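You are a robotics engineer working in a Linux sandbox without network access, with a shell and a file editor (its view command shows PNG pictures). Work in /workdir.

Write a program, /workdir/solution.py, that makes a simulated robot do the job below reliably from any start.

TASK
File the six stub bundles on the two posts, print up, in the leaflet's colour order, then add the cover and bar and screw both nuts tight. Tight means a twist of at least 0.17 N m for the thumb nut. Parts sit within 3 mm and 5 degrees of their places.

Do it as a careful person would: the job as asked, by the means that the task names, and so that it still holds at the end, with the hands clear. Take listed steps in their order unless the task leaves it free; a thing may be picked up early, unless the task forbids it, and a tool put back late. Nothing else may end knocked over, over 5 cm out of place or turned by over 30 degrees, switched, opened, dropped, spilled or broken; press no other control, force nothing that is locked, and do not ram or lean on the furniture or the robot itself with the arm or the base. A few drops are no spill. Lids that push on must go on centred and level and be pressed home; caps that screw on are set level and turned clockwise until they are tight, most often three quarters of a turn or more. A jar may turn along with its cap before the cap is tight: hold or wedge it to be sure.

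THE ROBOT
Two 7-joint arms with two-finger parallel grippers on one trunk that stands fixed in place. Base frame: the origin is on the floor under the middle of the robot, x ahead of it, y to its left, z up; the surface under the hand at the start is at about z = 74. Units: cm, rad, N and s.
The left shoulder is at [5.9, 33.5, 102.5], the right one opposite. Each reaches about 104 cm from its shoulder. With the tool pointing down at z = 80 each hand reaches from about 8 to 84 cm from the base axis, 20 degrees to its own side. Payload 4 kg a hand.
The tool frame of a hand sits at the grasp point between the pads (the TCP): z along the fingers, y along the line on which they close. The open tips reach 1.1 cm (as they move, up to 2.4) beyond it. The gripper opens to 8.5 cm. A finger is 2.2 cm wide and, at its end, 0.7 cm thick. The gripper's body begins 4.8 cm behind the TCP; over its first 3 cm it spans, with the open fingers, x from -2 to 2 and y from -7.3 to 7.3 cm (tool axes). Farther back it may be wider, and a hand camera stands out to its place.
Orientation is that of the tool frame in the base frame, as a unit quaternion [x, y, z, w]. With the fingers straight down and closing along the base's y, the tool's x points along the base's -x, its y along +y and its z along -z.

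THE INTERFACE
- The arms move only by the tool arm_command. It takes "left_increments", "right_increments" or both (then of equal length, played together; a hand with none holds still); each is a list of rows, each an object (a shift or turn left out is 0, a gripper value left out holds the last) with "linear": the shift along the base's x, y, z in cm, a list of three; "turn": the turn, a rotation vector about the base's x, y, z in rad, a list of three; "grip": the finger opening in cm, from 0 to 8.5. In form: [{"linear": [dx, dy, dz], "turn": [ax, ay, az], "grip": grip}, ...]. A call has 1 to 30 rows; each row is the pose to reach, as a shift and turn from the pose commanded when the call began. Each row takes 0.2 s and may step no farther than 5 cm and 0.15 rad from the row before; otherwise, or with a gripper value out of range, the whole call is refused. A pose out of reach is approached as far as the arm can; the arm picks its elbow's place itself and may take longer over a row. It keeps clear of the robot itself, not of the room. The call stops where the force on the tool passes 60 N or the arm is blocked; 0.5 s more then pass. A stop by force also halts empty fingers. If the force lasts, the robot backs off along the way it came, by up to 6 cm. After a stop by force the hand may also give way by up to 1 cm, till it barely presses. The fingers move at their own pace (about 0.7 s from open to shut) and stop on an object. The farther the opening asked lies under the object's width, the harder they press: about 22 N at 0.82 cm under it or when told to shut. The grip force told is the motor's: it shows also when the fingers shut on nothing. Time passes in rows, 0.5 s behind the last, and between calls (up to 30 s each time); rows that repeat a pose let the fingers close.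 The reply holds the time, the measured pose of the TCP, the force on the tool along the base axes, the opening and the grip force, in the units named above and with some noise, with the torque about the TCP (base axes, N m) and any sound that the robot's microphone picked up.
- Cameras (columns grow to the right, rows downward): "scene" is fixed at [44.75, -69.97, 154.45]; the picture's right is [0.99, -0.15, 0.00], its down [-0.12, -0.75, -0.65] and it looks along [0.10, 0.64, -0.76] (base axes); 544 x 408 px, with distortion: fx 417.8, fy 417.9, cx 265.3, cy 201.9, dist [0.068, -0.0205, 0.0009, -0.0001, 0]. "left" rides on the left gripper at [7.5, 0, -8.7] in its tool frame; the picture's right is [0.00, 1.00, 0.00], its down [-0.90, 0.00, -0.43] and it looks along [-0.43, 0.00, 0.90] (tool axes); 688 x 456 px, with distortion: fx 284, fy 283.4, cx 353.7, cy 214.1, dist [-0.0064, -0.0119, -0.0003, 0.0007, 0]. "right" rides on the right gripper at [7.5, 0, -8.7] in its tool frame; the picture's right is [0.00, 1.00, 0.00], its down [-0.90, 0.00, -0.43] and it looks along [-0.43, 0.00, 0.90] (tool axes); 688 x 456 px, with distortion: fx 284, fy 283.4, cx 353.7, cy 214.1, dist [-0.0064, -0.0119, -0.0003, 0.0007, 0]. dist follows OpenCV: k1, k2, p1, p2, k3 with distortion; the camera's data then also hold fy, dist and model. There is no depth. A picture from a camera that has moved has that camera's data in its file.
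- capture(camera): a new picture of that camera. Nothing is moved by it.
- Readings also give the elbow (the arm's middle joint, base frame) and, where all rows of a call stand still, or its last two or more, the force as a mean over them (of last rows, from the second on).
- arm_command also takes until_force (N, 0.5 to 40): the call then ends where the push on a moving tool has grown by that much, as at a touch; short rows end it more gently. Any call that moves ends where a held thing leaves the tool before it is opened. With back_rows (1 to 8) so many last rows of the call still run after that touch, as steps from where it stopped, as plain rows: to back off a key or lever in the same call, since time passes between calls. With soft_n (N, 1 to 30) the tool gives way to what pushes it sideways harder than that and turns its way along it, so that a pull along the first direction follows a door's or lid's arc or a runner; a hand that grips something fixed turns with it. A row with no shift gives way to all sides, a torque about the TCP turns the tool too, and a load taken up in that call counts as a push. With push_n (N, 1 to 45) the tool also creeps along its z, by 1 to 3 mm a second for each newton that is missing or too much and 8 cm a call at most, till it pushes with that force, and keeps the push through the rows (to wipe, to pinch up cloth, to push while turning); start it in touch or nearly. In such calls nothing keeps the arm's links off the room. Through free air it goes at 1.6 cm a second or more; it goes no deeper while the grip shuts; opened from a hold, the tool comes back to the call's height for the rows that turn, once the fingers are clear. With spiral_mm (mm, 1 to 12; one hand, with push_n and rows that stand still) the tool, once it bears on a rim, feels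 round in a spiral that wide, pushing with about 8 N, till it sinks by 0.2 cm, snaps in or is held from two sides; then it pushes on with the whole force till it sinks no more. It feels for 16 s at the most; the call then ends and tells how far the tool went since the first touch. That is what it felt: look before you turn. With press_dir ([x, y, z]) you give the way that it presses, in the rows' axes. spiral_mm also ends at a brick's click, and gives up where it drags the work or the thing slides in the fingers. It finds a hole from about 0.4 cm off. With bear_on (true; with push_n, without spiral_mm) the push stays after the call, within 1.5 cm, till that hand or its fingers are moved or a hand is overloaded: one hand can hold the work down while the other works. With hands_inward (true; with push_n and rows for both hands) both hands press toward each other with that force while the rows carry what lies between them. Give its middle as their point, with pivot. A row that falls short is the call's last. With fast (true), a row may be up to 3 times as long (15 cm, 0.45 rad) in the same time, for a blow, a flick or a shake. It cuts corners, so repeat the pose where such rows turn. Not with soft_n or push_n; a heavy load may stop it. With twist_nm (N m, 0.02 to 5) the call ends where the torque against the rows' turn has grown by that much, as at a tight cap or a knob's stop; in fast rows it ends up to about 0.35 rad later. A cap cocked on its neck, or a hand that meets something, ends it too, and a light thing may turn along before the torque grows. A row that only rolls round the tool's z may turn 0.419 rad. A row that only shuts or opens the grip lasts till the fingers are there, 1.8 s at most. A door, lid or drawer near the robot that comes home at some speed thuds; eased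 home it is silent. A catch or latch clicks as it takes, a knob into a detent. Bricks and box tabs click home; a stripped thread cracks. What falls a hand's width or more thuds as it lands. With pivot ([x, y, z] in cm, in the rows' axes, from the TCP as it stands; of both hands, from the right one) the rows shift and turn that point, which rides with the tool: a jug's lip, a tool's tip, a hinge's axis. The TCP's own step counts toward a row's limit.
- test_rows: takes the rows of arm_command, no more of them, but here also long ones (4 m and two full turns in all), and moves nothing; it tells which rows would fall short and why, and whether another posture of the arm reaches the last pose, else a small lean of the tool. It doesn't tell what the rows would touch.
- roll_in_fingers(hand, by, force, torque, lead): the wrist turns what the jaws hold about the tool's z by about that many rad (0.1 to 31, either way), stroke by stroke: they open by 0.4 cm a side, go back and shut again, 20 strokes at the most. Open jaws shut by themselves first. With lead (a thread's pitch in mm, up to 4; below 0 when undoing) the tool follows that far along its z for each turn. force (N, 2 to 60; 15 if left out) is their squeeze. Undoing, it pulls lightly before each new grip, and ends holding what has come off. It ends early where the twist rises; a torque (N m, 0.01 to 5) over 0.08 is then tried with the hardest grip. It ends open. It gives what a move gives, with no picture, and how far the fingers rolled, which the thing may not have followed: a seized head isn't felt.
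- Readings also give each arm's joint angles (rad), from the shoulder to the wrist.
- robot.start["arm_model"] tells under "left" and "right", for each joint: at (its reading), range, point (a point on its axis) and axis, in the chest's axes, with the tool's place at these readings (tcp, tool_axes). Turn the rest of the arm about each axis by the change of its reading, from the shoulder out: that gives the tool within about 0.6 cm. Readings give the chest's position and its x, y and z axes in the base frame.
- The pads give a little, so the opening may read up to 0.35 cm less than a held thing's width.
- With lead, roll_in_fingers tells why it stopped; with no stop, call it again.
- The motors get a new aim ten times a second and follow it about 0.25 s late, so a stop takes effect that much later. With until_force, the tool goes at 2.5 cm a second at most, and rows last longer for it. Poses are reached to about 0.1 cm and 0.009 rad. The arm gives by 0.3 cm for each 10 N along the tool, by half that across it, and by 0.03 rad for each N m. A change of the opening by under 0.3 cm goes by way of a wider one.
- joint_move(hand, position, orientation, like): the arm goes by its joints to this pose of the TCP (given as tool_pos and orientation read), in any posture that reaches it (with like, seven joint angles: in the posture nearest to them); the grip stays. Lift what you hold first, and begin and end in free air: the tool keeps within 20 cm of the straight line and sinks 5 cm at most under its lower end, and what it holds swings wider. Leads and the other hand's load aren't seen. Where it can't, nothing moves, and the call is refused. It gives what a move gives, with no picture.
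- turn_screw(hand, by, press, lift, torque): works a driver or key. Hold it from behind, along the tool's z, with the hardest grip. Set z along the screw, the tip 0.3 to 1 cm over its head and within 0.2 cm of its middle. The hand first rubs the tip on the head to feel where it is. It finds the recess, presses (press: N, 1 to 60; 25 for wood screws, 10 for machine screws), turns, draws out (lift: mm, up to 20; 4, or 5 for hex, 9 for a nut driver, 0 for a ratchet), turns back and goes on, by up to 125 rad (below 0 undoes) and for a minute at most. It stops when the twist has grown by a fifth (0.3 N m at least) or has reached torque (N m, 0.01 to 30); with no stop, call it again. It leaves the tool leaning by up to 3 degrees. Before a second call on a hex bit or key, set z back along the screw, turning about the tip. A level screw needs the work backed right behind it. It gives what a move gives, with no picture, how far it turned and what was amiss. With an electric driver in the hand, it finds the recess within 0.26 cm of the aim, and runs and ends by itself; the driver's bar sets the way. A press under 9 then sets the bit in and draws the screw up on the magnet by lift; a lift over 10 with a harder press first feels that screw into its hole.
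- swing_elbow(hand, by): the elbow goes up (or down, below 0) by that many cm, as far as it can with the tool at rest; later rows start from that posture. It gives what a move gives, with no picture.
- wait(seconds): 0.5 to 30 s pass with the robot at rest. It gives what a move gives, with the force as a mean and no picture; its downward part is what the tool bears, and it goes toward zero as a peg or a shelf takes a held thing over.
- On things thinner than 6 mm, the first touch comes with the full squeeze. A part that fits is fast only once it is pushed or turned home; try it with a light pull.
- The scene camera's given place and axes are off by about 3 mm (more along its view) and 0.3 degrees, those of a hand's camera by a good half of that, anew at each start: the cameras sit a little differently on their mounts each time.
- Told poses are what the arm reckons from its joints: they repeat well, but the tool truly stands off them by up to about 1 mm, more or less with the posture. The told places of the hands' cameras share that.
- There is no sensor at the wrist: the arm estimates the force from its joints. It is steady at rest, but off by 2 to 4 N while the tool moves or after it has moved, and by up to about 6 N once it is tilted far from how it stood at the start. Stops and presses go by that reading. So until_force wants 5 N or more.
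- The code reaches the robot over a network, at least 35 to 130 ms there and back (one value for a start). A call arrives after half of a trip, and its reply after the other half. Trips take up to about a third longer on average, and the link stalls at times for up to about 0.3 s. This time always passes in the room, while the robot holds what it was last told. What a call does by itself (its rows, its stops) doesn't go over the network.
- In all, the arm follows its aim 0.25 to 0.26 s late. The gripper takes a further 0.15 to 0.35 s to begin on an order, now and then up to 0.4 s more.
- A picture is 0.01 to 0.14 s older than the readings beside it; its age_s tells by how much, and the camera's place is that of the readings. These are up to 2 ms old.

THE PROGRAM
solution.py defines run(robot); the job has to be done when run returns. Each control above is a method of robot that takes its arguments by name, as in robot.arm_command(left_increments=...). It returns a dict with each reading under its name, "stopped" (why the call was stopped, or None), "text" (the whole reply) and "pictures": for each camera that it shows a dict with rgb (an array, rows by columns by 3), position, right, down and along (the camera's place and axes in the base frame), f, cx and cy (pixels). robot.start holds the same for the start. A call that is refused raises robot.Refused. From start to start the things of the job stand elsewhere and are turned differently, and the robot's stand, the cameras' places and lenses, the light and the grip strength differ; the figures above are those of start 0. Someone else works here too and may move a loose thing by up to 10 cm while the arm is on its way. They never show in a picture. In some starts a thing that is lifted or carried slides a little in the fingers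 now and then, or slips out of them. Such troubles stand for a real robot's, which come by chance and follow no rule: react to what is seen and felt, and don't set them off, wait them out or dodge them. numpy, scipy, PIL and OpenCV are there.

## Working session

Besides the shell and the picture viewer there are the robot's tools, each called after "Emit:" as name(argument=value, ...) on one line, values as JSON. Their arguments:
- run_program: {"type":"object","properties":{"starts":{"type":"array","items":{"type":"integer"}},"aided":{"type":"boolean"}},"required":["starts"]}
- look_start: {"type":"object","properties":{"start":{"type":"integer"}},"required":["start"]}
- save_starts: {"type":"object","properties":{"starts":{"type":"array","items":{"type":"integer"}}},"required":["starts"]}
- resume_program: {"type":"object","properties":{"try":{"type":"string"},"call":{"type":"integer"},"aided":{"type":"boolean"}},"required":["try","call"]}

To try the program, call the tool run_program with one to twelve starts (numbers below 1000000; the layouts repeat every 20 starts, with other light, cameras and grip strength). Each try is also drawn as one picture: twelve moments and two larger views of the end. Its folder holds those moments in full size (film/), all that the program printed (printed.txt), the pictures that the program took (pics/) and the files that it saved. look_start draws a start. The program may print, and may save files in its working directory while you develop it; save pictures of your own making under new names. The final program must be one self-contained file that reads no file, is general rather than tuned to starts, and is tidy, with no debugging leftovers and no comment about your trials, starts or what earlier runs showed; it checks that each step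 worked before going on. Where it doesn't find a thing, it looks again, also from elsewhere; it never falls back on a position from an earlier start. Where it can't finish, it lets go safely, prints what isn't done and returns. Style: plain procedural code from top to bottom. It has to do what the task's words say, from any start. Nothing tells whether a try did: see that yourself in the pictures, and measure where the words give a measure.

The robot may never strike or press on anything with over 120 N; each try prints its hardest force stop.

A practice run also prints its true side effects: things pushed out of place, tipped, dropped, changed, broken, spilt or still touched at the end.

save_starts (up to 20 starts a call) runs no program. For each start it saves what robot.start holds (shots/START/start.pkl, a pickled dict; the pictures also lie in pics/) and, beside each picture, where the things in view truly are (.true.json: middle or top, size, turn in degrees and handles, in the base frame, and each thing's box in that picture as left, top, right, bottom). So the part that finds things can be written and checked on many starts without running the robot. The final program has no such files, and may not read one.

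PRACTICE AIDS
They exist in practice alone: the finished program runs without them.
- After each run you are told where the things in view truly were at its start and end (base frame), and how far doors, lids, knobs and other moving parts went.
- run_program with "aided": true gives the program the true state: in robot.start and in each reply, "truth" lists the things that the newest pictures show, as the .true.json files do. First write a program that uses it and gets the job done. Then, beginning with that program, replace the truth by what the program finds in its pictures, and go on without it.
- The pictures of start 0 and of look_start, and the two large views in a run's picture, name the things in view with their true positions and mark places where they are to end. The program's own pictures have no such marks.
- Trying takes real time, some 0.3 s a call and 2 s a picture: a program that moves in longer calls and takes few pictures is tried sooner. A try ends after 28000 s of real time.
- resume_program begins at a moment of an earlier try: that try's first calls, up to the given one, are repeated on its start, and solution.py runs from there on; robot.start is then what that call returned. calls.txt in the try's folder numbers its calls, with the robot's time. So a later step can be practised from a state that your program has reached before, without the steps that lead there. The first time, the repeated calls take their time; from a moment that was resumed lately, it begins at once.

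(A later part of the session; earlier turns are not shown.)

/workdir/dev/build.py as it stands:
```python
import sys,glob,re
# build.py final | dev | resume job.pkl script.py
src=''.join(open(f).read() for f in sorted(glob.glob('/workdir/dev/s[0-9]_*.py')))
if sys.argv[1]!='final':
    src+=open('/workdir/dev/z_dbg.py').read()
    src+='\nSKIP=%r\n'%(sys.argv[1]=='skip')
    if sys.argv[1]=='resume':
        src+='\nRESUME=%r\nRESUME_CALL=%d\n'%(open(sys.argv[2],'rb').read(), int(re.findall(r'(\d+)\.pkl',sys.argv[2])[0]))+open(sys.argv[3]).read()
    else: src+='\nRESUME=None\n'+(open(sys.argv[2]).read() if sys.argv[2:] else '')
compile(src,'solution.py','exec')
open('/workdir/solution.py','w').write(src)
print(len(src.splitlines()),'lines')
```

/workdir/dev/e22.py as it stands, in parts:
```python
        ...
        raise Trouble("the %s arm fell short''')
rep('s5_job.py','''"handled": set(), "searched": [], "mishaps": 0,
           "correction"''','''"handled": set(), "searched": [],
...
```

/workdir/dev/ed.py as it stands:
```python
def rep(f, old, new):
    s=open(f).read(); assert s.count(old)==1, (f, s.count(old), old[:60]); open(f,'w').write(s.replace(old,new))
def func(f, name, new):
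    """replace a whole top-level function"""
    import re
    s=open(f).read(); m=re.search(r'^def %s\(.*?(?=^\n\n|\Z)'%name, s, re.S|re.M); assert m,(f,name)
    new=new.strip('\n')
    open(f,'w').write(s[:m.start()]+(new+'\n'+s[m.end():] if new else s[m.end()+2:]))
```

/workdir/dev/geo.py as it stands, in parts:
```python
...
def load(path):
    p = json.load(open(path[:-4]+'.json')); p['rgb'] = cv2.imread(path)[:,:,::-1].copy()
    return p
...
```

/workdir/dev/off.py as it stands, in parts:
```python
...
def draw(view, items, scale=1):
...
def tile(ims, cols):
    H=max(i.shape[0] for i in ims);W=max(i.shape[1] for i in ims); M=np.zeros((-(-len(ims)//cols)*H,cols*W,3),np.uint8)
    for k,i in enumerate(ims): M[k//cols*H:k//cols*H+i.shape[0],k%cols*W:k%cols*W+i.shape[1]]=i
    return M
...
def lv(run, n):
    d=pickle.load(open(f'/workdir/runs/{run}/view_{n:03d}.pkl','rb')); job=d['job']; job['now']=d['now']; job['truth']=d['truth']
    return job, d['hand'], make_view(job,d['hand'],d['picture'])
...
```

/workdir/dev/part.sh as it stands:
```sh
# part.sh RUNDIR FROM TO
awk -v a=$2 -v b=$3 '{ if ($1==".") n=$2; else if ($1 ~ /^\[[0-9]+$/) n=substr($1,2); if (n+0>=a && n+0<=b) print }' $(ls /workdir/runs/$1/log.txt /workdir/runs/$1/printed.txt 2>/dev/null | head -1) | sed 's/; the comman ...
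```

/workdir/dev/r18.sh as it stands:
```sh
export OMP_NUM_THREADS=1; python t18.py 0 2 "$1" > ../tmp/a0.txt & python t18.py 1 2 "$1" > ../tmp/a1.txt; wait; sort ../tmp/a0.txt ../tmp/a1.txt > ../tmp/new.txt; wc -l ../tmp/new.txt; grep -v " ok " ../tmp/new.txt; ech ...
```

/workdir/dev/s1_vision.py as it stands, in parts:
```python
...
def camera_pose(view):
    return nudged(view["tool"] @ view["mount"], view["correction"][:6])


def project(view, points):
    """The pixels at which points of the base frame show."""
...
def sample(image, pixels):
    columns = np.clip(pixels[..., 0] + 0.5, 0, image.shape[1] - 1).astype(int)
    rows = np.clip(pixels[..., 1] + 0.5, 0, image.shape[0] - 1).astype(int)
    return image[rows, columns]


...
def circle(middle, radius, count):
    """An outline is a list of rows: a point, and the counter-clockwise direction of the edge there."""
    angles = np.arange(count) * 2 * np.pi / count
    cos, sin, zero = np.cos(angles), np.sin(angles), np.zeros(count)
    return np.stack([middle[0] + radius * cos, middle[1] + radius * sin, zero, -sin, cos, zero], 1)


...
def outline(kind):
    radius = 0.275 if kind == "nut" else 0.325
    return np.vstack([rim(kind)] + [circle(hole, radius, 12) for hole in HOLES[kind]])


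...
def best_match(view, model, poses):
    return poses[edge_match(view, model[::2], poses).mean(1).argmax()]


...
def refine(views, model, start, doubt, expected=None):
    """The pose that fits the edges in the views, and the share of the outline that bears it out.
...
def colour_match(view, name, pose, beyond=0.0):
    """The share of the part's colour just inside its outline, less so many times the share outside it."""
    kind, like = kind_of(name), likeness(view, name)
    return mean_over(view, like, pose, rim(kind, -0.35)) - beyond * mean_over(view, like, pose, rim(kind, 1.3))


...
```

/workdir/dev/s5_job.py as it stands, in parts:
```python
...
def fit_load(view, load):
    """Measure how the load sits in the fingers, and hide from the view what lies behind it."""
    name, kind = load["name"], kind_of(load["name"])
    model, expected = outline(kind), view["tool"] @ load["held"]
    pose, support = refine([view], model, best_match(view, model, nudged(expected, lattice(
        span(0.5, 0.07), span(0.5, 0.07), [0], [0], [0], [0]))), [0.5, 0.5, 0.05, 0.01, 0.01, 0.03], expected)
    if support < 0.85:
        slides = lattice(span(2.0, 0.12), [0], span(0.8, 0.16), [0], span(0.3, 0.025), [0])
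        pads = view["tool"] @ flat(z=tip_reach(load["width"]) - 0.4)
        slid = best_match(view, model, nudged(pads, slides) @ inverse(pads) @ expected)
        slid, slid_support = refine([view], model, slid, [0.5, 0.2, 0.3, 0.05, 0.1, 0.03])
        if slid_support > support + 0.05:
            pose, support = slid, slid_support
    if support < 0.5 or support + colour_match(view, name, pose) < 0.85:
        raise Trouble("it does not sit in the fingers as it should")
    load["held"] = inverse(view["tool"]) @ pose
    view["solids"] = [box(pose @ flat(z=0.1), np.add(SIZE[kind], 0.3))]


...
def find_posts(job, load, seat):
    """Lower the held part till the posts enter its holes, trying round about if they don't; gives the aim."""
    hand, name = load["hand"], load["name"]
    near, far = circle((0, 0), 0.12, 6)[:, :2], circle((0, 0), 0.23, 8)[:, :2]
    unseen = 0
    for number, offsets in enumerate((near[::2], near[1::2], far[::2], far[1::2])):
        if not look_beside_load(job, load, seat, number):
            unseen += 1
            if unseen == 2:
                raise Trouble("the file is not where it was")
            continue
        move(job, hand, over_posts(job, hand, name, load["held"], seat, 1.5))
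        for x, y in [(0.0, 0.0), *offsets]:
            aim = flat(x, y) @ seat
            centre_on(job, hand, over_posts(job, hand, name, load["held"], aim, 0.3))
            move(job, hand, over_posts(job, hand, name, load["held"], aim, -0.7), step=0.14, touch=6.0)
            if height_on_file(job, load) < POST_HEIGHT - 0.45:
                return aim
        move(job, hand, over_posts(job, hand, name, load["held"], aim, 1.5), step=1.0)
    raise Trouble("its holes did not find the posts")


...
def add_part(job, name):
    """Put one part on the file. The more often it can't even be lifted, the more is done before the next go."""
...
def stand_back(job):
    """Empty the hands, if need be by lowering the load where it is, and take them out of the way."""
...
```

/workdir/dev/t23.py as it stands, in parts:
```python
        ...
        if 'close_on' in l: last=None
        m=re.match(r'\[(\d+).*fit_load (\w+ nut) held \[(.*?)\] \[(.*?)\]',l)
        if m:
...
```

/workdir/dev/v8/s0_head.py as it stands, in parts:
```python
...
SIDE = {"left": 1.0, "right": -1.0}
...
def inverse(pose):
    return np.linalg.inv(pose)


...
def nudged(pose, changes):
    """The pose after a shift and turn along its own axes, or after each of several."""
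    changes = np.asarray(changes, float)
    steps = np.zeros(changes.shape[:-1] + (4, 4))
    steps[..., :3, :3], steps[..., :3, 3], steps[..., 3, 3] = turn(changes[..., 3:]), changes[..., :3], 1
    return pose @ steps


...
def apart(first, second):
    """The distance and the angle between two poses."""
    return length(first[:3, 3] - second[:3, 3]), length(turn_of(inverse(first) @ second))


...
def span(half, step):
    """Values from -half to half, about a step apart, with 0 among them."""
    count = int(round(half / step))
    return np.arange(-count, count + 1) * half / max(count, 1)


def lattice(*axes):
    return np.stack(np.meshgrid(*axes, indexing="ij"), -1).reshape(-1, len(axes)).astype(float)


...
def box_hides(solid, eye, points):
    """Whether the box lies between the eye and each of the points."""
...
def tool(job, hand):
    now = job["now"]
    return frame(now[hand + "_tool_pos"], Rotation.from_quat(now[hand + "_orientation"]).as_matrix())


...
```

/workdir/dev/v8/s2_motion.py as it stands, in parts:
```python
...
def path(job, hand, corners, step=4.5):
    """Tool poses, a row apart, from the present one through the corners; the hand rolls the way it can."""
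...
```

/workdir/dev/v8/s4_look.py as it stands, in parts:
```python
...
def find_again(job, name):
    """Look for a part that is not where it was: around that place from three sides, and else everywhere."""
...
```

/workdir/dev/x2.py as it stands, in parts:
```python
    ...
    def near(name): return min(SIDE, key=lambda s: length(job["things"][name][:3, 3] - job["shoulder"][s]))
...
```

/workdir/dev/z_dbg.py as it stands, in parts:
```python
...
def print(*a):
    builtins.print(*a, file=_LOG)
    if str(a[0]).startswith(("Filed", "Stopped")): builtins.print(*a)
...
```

View /tmp/a.png

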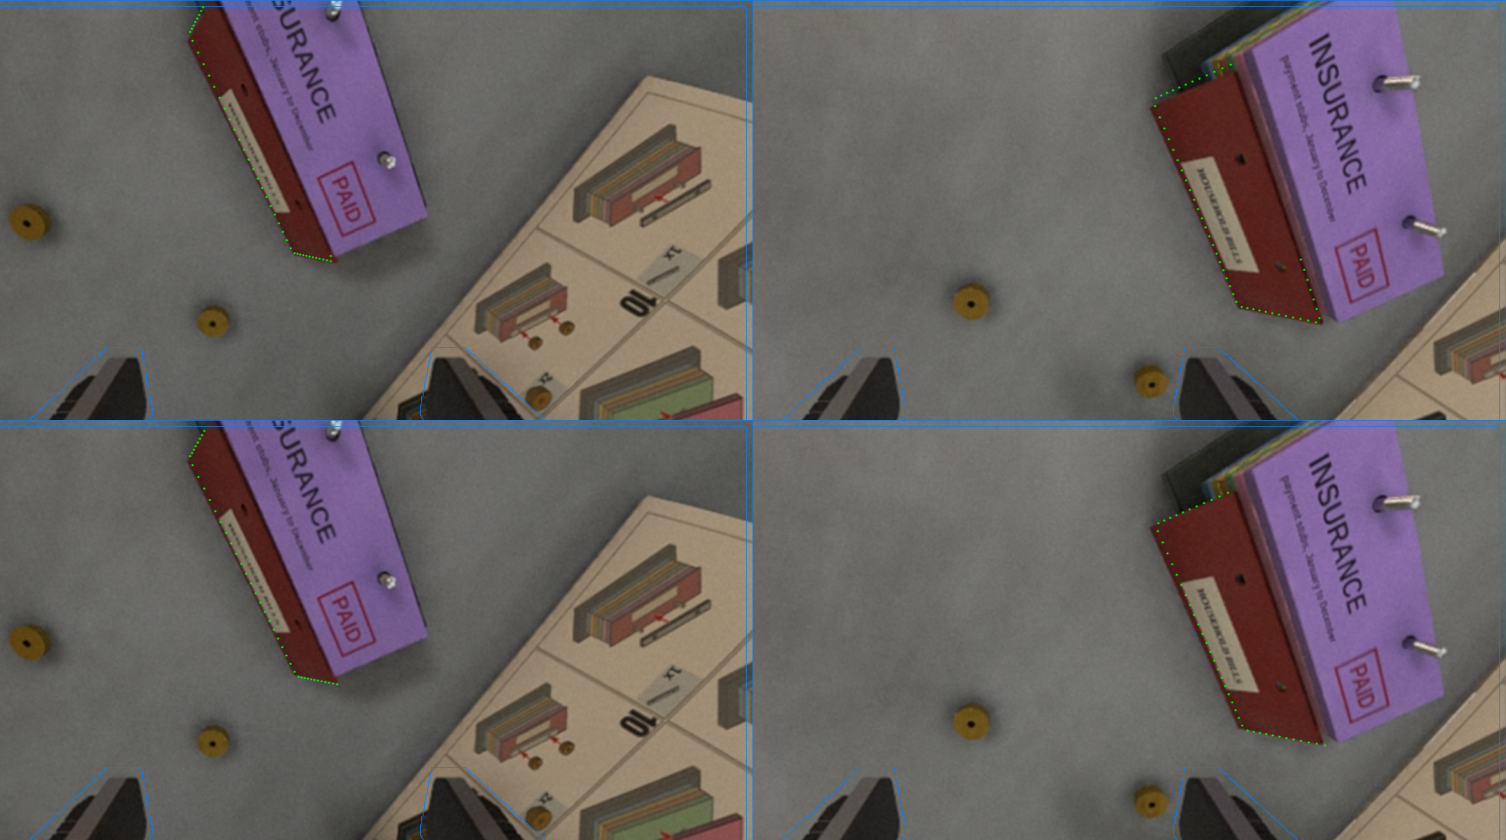

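```bash
cd /workdir/dev; cp ../tmp/new.txt ../tmp/before4.txt; python - <<'E'
from ed import *
func('s1_vision.py','overhang','''
def overhang(view, corners, border):
    """By how many pixels each set of corners reaches past the border, all round; hidden corners count little."""
    ways = circle((0, 0), 1, 24)[:, :2].T
    past = project(view, corners) @ ways - (border @ ways).max(0)
    return np.where(behind_things(view, corners)[..., None], np.minimum(past, 3.5), past).max(1)
''')
func('s1_vision.py','visible','''
def behind_things(view, points):
    hidden = np.zeros(points.shape[:-1], bool)
    for solid in view["solids"]:
        hidden |= box_hides(solid, camera_pose(view)[:3, 3], points)
    return hidden


def visible(view, points):
    return ~(sample(view["masked"], project(view, points)) | behind_things(view, points))
''')
E
time bash r18.sh > /tmp/r18_after.txt; diff <(cut -d' ' -f1-5 ../tmp/before4.txt | sed -E 's/ [0-9]+\.[0-9]+$//') <(cut -d' ' -f1-5 ../tmp/new.txt | sed -E 's/ [0-9]+\.[0-9]+$//'); grep -E "^231|WRONG" ../tmp/new.txt; echo; grep NONE ../tmp/new.txt | grep -v nut; echo; awk '$NF<1.0' ../tmp/new.txt | grep -v bar; echo before; awk '$NF<1.0' ../tmp/before.txt | grep -v bar; ls ../runs/027_start231/job*; cat > x9.py <<'E'

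def resumed(job):
    job["aim"] = {hand: tool(job, hand) for hand in SIDE}
    find_again(job, "cover")
    add_part(job, "cover")
    stand_back(job)
E
python - <<'E'
import pickle
d=pickle.load(open('/workdir/runs/027_start231/view_244.pkl','rb')); job=d['job']; job['now']=d['now']; pickle.dump(job,open('/tmp/job_244.pkl','wb'))
E
python build.py resume /tmp/job_244.pkl x9.py
```

```text
93c93
< 146 yellow 167 ok
---
> 146 yellow 167 NONE None
182c182
< 220 cover 260 ok
---
> 220 cover 260 NONE None
157 second nut 712 WRONG 0.96 [68.3, -1.0, 75.0] 45 good 0.07 bad 1.23
231 blue 76 ok 0.06 [49.5, -44.6, 74.4] 0 good 9.00 bad 9.00
231 cover 250 ok 0.56 [66.1, -18.0, 76.6] 61 good 0.37 bad 2.77
231 cover 286 ok 0.62 [66.1, -18.0, 76.6] 61 good 0.25 bad 2.92
231 cover 322 NONE None [66.1, -18.0, 76.6] 61 good 0.16 bad 9.00

146 yellow 167 NONE None [41.4, 16.9, 78.9] 56 good 0.98 bad 9.00
220 cover 260 NONE None [78.9, 19.2, 75.3] 0 good 9.00 bad 2.39
231 cover 322 NONE None [66.1, -18.0, 76.6] 61 good 0.16 bad 9.00

142 cover 575 ok 0.04 [56.0, -25.1, 76.8] 71 good 0.09 bad 0.91
142 first nut 725 ok 0.07 [72.4, -30.6, 75.2] 90 good 0.05 bad 0.71
146 first nut 605 NONE None [44.8, 20.0, 81.8] 180 good 9.00 bad 0.78
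146 first nut 692 NONE None [50.1, -9.1, 74.7] 0 good 0.04 bad 0.20
before
142 first nut 725 ok 0.07 [72.4, -30.6, 75.2] 90 good 0.05 bad 0.71
146 first nut 605 NONE None [44.8, 20.0, 81.8] 180 good 9.00 bad 0.78
146 first nut 692 NONE None [50.1, -9.1, 74.7] 0 good 0.04 bad 0.20
../runs/027_start231/job_058.pkl
../runs/027_start231/job_095.pkl
../runs/027_start231/job_113.pkl
../runs/027_start231/job_131.pkl
../runs/027_start231/job_163.pkl
../runs/027_start231/job_197.pkl
../runs/027_start231/job_216.pkl
2016 lines
real	3m36.008s
user	6m23.793s
sys	0m0.904s
```

Emit:
resume_program(try="027_start231", call=244, aided=true)

```text
start 231: the program ran to its end; ended at 524 s after 48 calls; force stops 0; side effects: none; picture: runs/028_start231/film.png
truly, at the start (base frame, cm): two-post bill file middle [67.6, -13.9, 78.4], turned -32.0 degrees; blue stub bundle middle [49.5, -44.6, 74.4], turned 1.0 degrees; yellow stub bundle middle [57.9, 5.5, 74.4], turned -102.0 degrees; orange stub bundle middle [46.8, -12.7, 74.4], turned 178.0 degrees; green stub bundle middle [78.2, 24.7, 74.4], turned 9.0 degrees; pink stub bundle middle [56.4, 24.2, 74.4], turned 115.0 degrees; purple stub bundle middle [42.2, -30.3, 74.4], turned -100.0 degrees; red file cover middle [73.9, 8.5, 75.3], turned -74.0 degrees; clamp bar middle [80.7, 10.5, 75.4], turned -74.0 degrees; thumb nut middle [54.3, -31.0, 74.7], turned -97.0 degrees; thumb nut middle [69.2, -31.2, 74.7], turned 143.0 degrees; cover rest middle [76.6, 9.3, 74.6], turned -74.0 degrees
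truly, at the end (base frame, cm): two-post bill file middle [67.6, -13.9, 78.4], turned -32.0 degrees; blue stub bundle middle [67.6, -13.9, 75.8], turned -32.0 degrees; yellow stub bundle middle [67.6, -13.9, 76.7], turned -33.0 degrees; orange stub bundle middle [67.7, -13.9, 77.6], turned -32.0 degrees; green stub bundle middle [67.6, -13.8, 78.5], turned -32.0 degrees; pink stub bundle middle [67.6, -13.8, 79.4], turned -32.0 degrees; purple stub bundle middle [67.6, -13.8, 80.3], turned -32.0 degrees; red file cover middle [67.7, -13.8, 80.9], turned -32.0 degrees; clamp bar middle [80.7, 10.5, 75.4], turned -74.0 degrees; thumb nut middle [54.3, -31.0, 74.7], turned -97.0 degrees; thumb nut middle [69.2, -31.2, 74.7], turned 143.0 degrees
```

```bash
cd /workdir/dev; bash part.sh 027_start223 258 345 | grep -E "grasp|fit_load|put_down|find_posts [lr]|slide_down|fit_file|close_on" | sed 's/Tz[^ ]* q7=[^ ]* //' | cut -c1-165; echo; bash part.sh 027_start221 300 372 | grep -E "grasp|fit_load|put_down|find_posts [lr]|slide_down|fit_file|close_on|lies_at" | sed 's/Tz[^ ]* q7=[^ ]* //' | cut -c1-165; python build.py skip
```

```text
[258 422s] grasp first nut left [58.16  8.76 76.52] lean [ 0. -0.  0.] yaw 150 0.1s
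[260 425s] grasp first nut left [58.16  8.68 76.52] lean [ 0. -0.  0.] yaw 154 0.1s
. 264 close_on>set_grip l [58.12, 8.65, 76.45] w2.32 g29 F[1.6, -1.1, -0.3] 432.9s  
[265 433s] fit_load first nut held [-0.41 -0.04  1.56] [-10.66  -1.87 149.58] (57.77 8.87 74.89 y4.0 t7.9) TRUE thumb  [58.2, 8.7] top75.4 y-94.0 t0
. 267 put_down>travel l [56.15, 7.83, 80.31] w2.32 g29 F[-0.2, -3.0, -0.4] 435.7s  
. 268 carry>put_down l [56.12, 7.88, 76.51] w2.32 g29 F[0.1, -1.2, 1.0] 438.3s  
. 270 carry>put_down l [55.61, 8.17, 80.44] w3.80 g0 F[1.8, -0.7, -1.4] 440.8s  
[270 441s] grasp first nut left [55.98  8.01 76.52] lean [ 0. -0.  0.] yaw 150 0.1s
[272 442s] grasp first nut left [56.42  7.73 76.52] lean [ 0. -0.  0.] yaw 154 0.1s
. 280 close_on>set_grip l [56.49, 7.73, 76.43] w2.32 g29 F[1.0, 0.5, -0.7] 454.7s  
[281 455s] fit_load first nut held [-0.49 -0.02  1.52] [-10.41  -2.86 149.82] (56.06 7.96 74.91 y4.5 t8.0) TRUE thumb  [56.5, 7.8] top75.4 y-92.0 t0
. 283 put_down>travel l [56.23, 7.85, 80.26] w2.32 g29 F[1.8, -4.3, -1.4] 457.8s  
. 284 carry>put_down l [56.29, 7.82, 76.52] w2.32 g29 F[0.4, -1.4, -0.4] 460.4s  
. 286 carry>put_down l [55.77, 8.08, 80.47] w3.80 g0 F[1.1, -1.5, 0.2] 463.1s  
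[286 463s] grasp first nut left [56.06  7.97 76.52] lean [ 0. -0.  0.] yaw 150 0.1s
[288 464s] grasp first nut left [56.53  7.71 76.52] lean [ 0. -0.  0.] yaw 150 0.1s
. 296 close_on>set_grip l [56.61, 7.68, 76.43] w2.32 g30 F[2.4, -0.7, 0.1] 477.3s  
[297 477s] fit_load first nut held [-0.41 -0.02  1.37] [ -8.26  -2.7  149.42] (56.27 7.90 75.06 y0.3 t6.3) TRUE thumb  [56.6, 7.8] top75.4 y-97.0 t1
. 299 put_down>travel l [56.22, 7.89, 79.99] w2.32 g29 F[-1.4, -1.7, -0.1] 479.9s  
. 300 carry>put_down l [56.25, 7.86, 76.49] w2.32 g29 F[1.7, -0.1, 2.6] 482.5s  
. 302 carry>put_down l [55.88, 8.08, 80.23] w3.73 g0 F[0.1, -2.0, -1.5] 485.2s  
[302 485s] grasp first nut left [56.05  8.   76.52] lean [ 0. -0.  0.] yaw 150 0.1s
[304 486s] grasp first nut left [56.47  7.79 76.52] lean [ 0. -0.  0.] yaw 151 0.1s
. 314 close_on>set_grip l [56.5, 7.68, 76.48] w2.32 g29 F[1.2, -1.2, -0.7] 501.2s  
[315 501s] fit_load first nut held [-0.74 -0.03  1.91] [-15.08  -3.73 149.13] (55.87 8.06 74.57 y1.7 t11.5) TRUE thumb  [56.5, 7.8] top75.4 y-96.0 t0
. 317 put_down>travel l [56.29, 7.77, 80.65] w2.32 g29 F[0.7, 0.3, -2.3] 504.1s  
. 318 carry>put_down l [56.3, 7.76, 76.9] w2.32 g29 F[0.3, -1.2, 0.0] 506.7s  
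. 320 carry>put_down l [55.58, 8.22, 80.89] w3.80 g0 F[0.4, -0.8, -0.8] 508.9s  
[320 509s] grasp first nut left [56.02  7.96 76.52] lean [ 0. -0.  0.] yaw 150 0.1s
[322 511s] grasp first nut left [56.75  7.57 76.52] lean [ 0. -0.  0.] yaw 147 0.1s
. 332 close_on>set_grip l [56.79, 7.61, 76.4] w2.32 g29 F[3.4, -0.2, -1.4] 525.9s  
[333 526s] fit_load first nut held [-0.1  -0.01  1.02] [ -0.2   -0.5  150.13] (56.71 7.67 75.38 y-3.0 t0.1) TRUE thumb  [56.8, 7.7] top75.4 y-98.0 t0
[336 530s] fit_load first nut held [-0.09 -0.    1.01] [ -0.43  -0.53 150.13] (34.68 21.33 85.83 y9.0 t0.4) TRUE thumb  [34.8, 21.3] top85.8 y-86.0 t0
[336 530s] fit_file (40.87 14.58 75.39 y-171.6 t0.0) b0.78 moved 0.07 TRUE two-po [41.0, 14.6] top82.8 y-171.0 t0
. 337 carry>find_posts l [44.62, 13.56, 86.72] w2.32 g29 F[1.1, -2.2, 0.7] 531.9s  
. 341 carry>find_posts l [44.62, 13.49, 84.54] w2.32 g29 F[1.4, 0.8, 0.3] 537.8s  
. 342 carry>slide_down l [44.67, 13.49, 84.43] w2.32 g29 F[-1.0, 1.5, 6.7] 538.8s  
[343 539s] fit_load first nut held [-0.14 -0.05  1.09] [ -3.48  -1.67 150.09] (44.57 13.58 83.34 y8.3 t2.4) TRUE thumb  [44.7, 13.5] top83.4 y-87.0 t0
. 345 put_down>travel l [41.96, 3.95, 79.59] w2.32 g29 F[2.1, 0.1, -0.2] 542.0s  

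[302 476s] lies_at bar True TRUE clamp  [71.7, -11.1] top81.6 y168.0 t0
[302 476s] grasp first nut right [ 57.83 -39.76  76.51] lean [ 0. -0.  0.] yaw -180 0.1s
[304 479s] grasp first nut right [ 57.81 -39.67  76.51] lean [ 0. -0.  0.] yaw -180 0.1s
. 308 close_on>set_grip r [57.88, -39.67, 76.48] w2.28 g27 F[0.6, -1.0, -0.8] 486.1s  
[309 486s] fit_load first nut held [-0.16  0.05  1.08] [ -0.2   -0.01 179.99] (57.72 -39.72 75.40 y0.4 t0.1) TRUE thumb  [57.8, -39.6] top75.4 y68.0 t0
[312 490s] fit_load first nut held [-0.15  0.06  1.08] [ -0.32  -0.01 179.99] (63.12 -8.53 85.74 y18.2 t0.2) TRUE thumb  [63.1, -8.4] top85.8 y86.0 t0
[312 490s] fit_file (72.21 -9.70 75.47 y168.8 t0.0) b0.79 moved 0.12 TRUE two-po [72.0, -9.6] top82.8 y168.0 t0
. 313 carry>find_posts r [68.57, -10.57, 86.88] w2.28 g27 F[-0.5, -0.3, 1.0] 491.4s  
. 315 carry>find_posts r [68.56, -10.49, 85.27] w2.28 g27 F[-0.1, -0.8, 1.2] 494.3s stopped in row 7: touch
. 317 carry>find_posts r [68.44, -10.46, 85.11] w2.28 g27 F[-0.7, -0.2, -0.3] 497.2s stopped in row 6: touch
. 321 carry>find_posts r [68.6, -10.56, 85.26] w2.28 g27 F[-0.1, -2.6, 1.0] 502.0s stopped in row 6: touch
. 325 carry>find_posts r [68.63, -10.4, 85.26] w2.28 g28 F[-1.3, 0.3, 0.9] 507.0s stopped in row 7: touch
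. 326 carry>find_posts r [68.68, -10.45, 86.82] w2.28 g28 F[1.0, 0.7, -0.9] 508.0s  
[328 509s] fit_load first nut held [-0.14  0.06  1.07] [ -0.39   0.02 179.99] (65.73 -16.11 85.79 y18.8 t0.1) TRUE thumb  [65.7, -15.9] top85.8 y87.0 t0
[328 509s] fit_file (72.21 -9.79 75.47 y167.8 t0.0) b0.77 moved 0.11 TRUE two-po [72.0, -9.6] top82.8 y168.0 t0
. 329 carry>find_posts r [68.61, -10.58, 86.82] w2.28 g27 F[0.8, -0.6, 0.6] 510.5s  
. 331 carry>find_posts r [68.53, -10.52, 85.24] w2.28 g27 F[-1.0, -0.5, -1.4] 513.6s stopped in row 8: touch
. 333 carry>find_posts r [68.56, -10.6, 85.26] w2.28 g27 F[-1.0, -1.0, -0.1] 516.6s stopped in row 7: touch
. 337 carry>find_posts r [68.61, -10.65, 85.27] w2.28 g27 F[-2.2, -0.6, 1.7] 521.6s stopped in row 7: touch
. 341 carry>find_posts r [68.52, -10.38, 85.25] w2.28 g27 F[-1.2, -0.1, -0.3] 526.7s stopped in row 8: touch
. 342 carry>find_posts r [68.61, -10.37, 86.76] w2.28 g27 F[-1.2, -0.3, -0.3] 527.7s  
[344 529s] fit_load first nut held [-0.14  0.06  1.07] [ -0.49   0.02 179.99] (63.20 -8.61 85.86 y17.8 t0.3) TRUE thumb  [63.2, -8.5] top85.9 y86.0 t1
[344 529s] fit_file (72.12 -9.67 75.45 y168.9 t0.0) b0.76 moved 0.16 TRUE two-po [72.0, -9.6] top82.8 y168.0 t0
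. 345 carry>find_posts r [68.49, -10.47, 86.81] w2.28 g27 F[-0.3, -0.8, -0.2] 530.1s  
. 347 carry>find_posts r [68.52, -10.42, 85.27] w2.28 g28 F[1.7, -1.5, 0.3] 533.1s stopped in row 7: touch
. 350 carry>find_posts r [68.23, -10.45, 85.25] w2.28 g27 F[0.7, -1.7, 0.4] 537.1s stopped in row 7: touch
. 353 carry>find_posts r [68.46, -10.69, 85.28] w2.28 g27 F[0.0, -0.9, 1.1] 541.1s stopped in row 7: touch
. 357 carry>find_posts r [68.73, -10.56, 85.25] w2.28 g27 F[-0.7, -1.4, 1.4] 546.2s stopped in row 7: touch
. 359 carry>find_posts r [68.48, -10.28, 85.27] w2.28 g28 F[-0.5, -1.0, 1.5] 549.4s stopped in row 6: touch
. 360 carry>find_posts r [68.54, -10.23, 86.76] w2.28 g27 F[-0.3, -0.3, -0.5] 550.4s  
[362 552s] fit_load first nut held [-0.14  0.06  1.07] [ -0.57   0.04 179.99] (65.67 -16.13 85.84 y18.9 t0.1) TRUE thumb  [65.6, -16.0] top85.8 y87.0 t0
[362 552s] fit_file (72.22 -9.79 75.48 y167.8 t0.0) b0.84 moved 0.17 TRUE two-po [72.0, -9.6] top82.8 y168.0 t0
. 363 carry>find_posts r [68.59, -10.53, 86.76] w2.28 g28 F[-0.8, 0.1, -0.7] 552.9s  
. 365 carry>find_posts r [68.58, -10.58, 85.27] w2.28 g27 F[-1.8, 0.0, 0.8] 556.0s stopped in row 7: touch
. 368 carry>find_posts r [68.35, -10.56, 84.6] w2.28 g27 F[1.2, 2.9, -0.4] 560.1s  
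. 369 carry>slide_down r [68.36, -10.6, 84.48] w2.28 g28 F[-2.1, 2.3, 3.7] 561.1s  
[370 561s] fit_load first nut held [-0.13  0.05  1.06] [ -0.71  -0.01 179.99] (68.26 -10.69 83.42 y18.0 t0.2) TRUE thumb  [68.2, -10.5] top83.4 y86.0 t0
2009 lines
```

```bash
cd /workdir/dev; python - <<'E'
from ed import *
rep('s5_job.py','''    if support < 0.85:
        slides''','''    if support < 0.85 and kind != "nut":
        slides''')
rep('s5_job.py','''    near, far = circle((0, 0), 0.12, 6)[:, :2], circle((0, 0), 0.23, 8)[:, :2]
    unseen = 0
    for number, offsets in enumerate((near[::2], near[1::2], far[::2], far[1::2])):
''','''    rings = [circle((0, 0), radius, count)[:, :2] for radius, count in ((0.12, 6), (0.23, 8), (0.35, 12))]
    unseen = 0
    for number, offsets in enumerate(ring[half::2] for ring in rings for half in (0, 1)):
''')
E
cat > t27.py <<'E'
from off import *
import re
rows=[];ims=[]
for f in sorted(glob.glob('/workdir/runs/0[12]*_start*/log.txt')):
    run=f.split('/')[3]; L=open(f).read().splitlines(); load=None
    for i,l in enumerate(L):
        if 'close_on' in l: load=None
        m=re.match(r'\[(\d+).*fit_load (\w+ nut) held',l)
        if not m or not os.path.exists(f'/workdir/runs/{run}/view_{int(m[1]):03d}.pkl'): continue
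        job,h,v=lv(run,int(m[1])); first=load is None
        if first:
            if 'close_on' not in L[i-1]: continue
            load={'name':m[2],'width':job['now'][h+'_width'],'held':inverse(v['tool'])@job['things'][m[2]]}
        b=load['held']; exp=v['tool']@b; model=outline('nut')
        pose,sup=refine([v], model, best_match(v, model, nudged(exp, lattice(span(0.5, 0.07), span(0.5, 0.07), [0], [0], [0], [0]))), [0.5, 0.5, 0.05, 0.01, 0.01, 0.03], exp)
        cm=colour_match(v,m[2],pose); load['held']=inverse(v['tool'])@pose
        rows.append((apart(b,load['held'])[0],first,sup,cm,run,m[1],load['held'][:3,3]))
        if run=='027_start223':
            c=draw(v,[(model,pose,'')],4)[800:1200,1200:1600]; cv2.putText(c,'%s %.2f %.2f'%(m[1],sup,rows[-1][0]),(5,25),0,0.8,(0,0,255),2); ims.append(c)
print(len(rows))
for r in sorted([r for r in rows if not r[1]],key=lambda r:r[0])[-6:]: print('%.2f'%r[0],*r[1:])
print()
for r in sorted([r for r in rows if r[1]],key=lambda r:r[0])[-4:]: print('%.2f'%r[0],*r[1:])
print()
for r in sorted(rows,key=lambda r:r[2])[:8]: print('%.2f'%r[0],*r[1:])
cv2.imwrite('/tmp/a.png',cv2.resize(tile(ims,5),None,fx=0.8,fy=0.8))
E
python t27.py
```

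```text
194
0.02 False 0.9696969696969697 1.0 027_start221 383 [-0.23  0.07  1.02]
0.02 False 0.84375 1.0 011_start132 286 [0.04 0.03 0.99]
0.02 False 1.0 1.0 027_start220 394 [-0.05 -0.01  1.08]
0.04 False 1.0 1.0 027_start225 473 [-0.01 -0.03  1.08]
0.04 False 0.8529411764705882 1.0 011_start124 418 [-0.01  0.07  1.  ]
0.06 False 0.7878787878787878 1.0 027_start223 343 [-0.04 -0.06  0.95]

0.13 True 0.9142857142857143 1.0 014_start176 563 [-0.08 -0.03  1.06]
0.14 True 1.0 1.0 013_start120 677 [-0.12 -0.01  1.05]
0.14 True 0.9090909090909091 1.0 027_start221 380 [-0.25  0.05  1.03]
0.15 True 0.7419354838709677 1.0 013_start144 595 [ 0.   -0.02  1.07]

0.09 True 0.7058823529411765 1.0 011_start124 397 [-0.12  0.05  0.93]
0.15 True 0.7419354838709677 1.0 013_start144 595 [ 0.   -0.02  1.07]
0.06 True 0.75 1.0 027_start223 265 [-0.03 -0.01  1.01]
0.09 True 0.7575757575757576 1.0 027_start223 315 [-0.12 -0.01  1.04]
0.08 True 0.7878787878787878 1.0 011_start122 329 [0.02 0.01 1.06]
0.06 False 0.7878787878787878 1.0 027_start223 343 [-0.04 -0.06  0.95]
0.03 True 0.7941176470588235 1.0 014_start163 490 [-0.01  0.    1.02]
0.02 False 0.8064516129032258 1.0 027_start223 370 [-0.   -0.02  0.99]
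```

View /tmp/a.png

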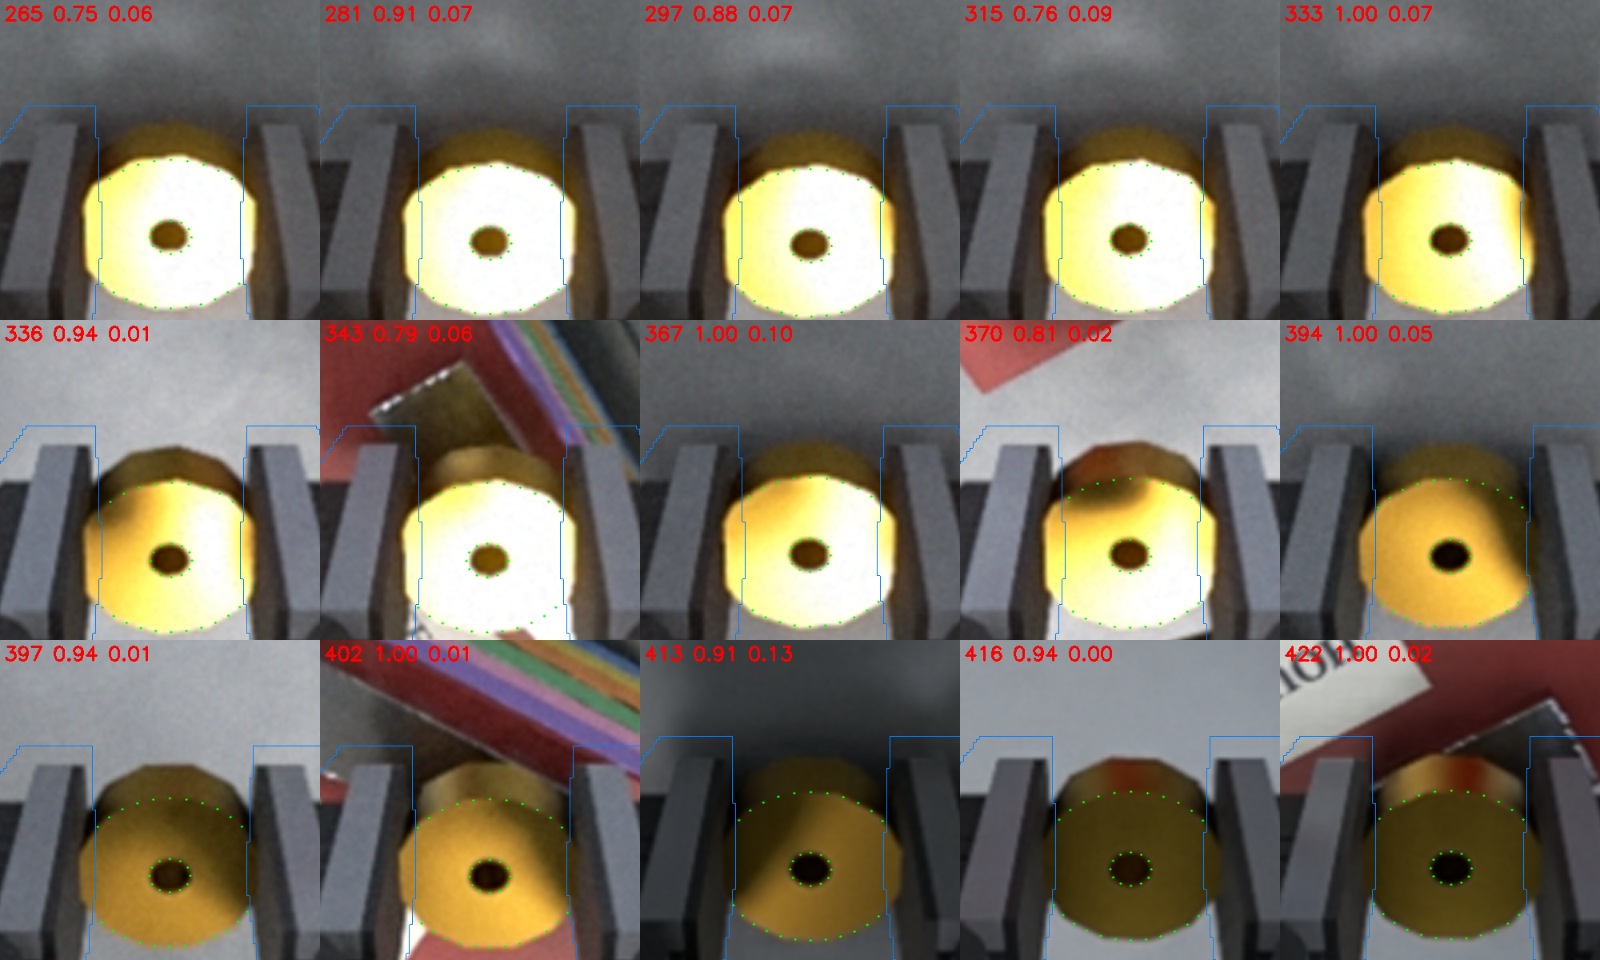

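```bash
cd /workdir/dev; python t22.py | cut -c1-60; python build.py skip
```

```text
308 sup 0.97 held [-0.03  0.04  1.05] [ 0.03 -0.01 -0.  ] fi
311 sup 0.91 held [-0.03  0.05  1.05] [ 0.06 -0.01 -0.  ] fi
326 sup 1.00 held [-0.03  0.04  1.04] [-0.02 -0.1  -0.  ] fi
329 sup 0.81 held [0.19 0.06 1.05] [ 0.01  0.01 -0.  ] file 
445 sup 0.94 held [0.1  0.04 1.05] [-0.02  0.   -0.  ] file 
448 sup 0.73 held [-0.1   0.04  1.04] [-0.02 -0.11  0.  ] fi
464 sup 0.73 held [-0.09  0.04  1.03] [-0.03 -0.25  0.  ] fi
529 sup 0.94 held [0.   0.03 1.05] [-0.03 -0.04 -0.  ] file 
532 sup 0.84 held [0.   0.03 1.05] [-0.05 -0.09  0.  ] file 
2009 lines
```

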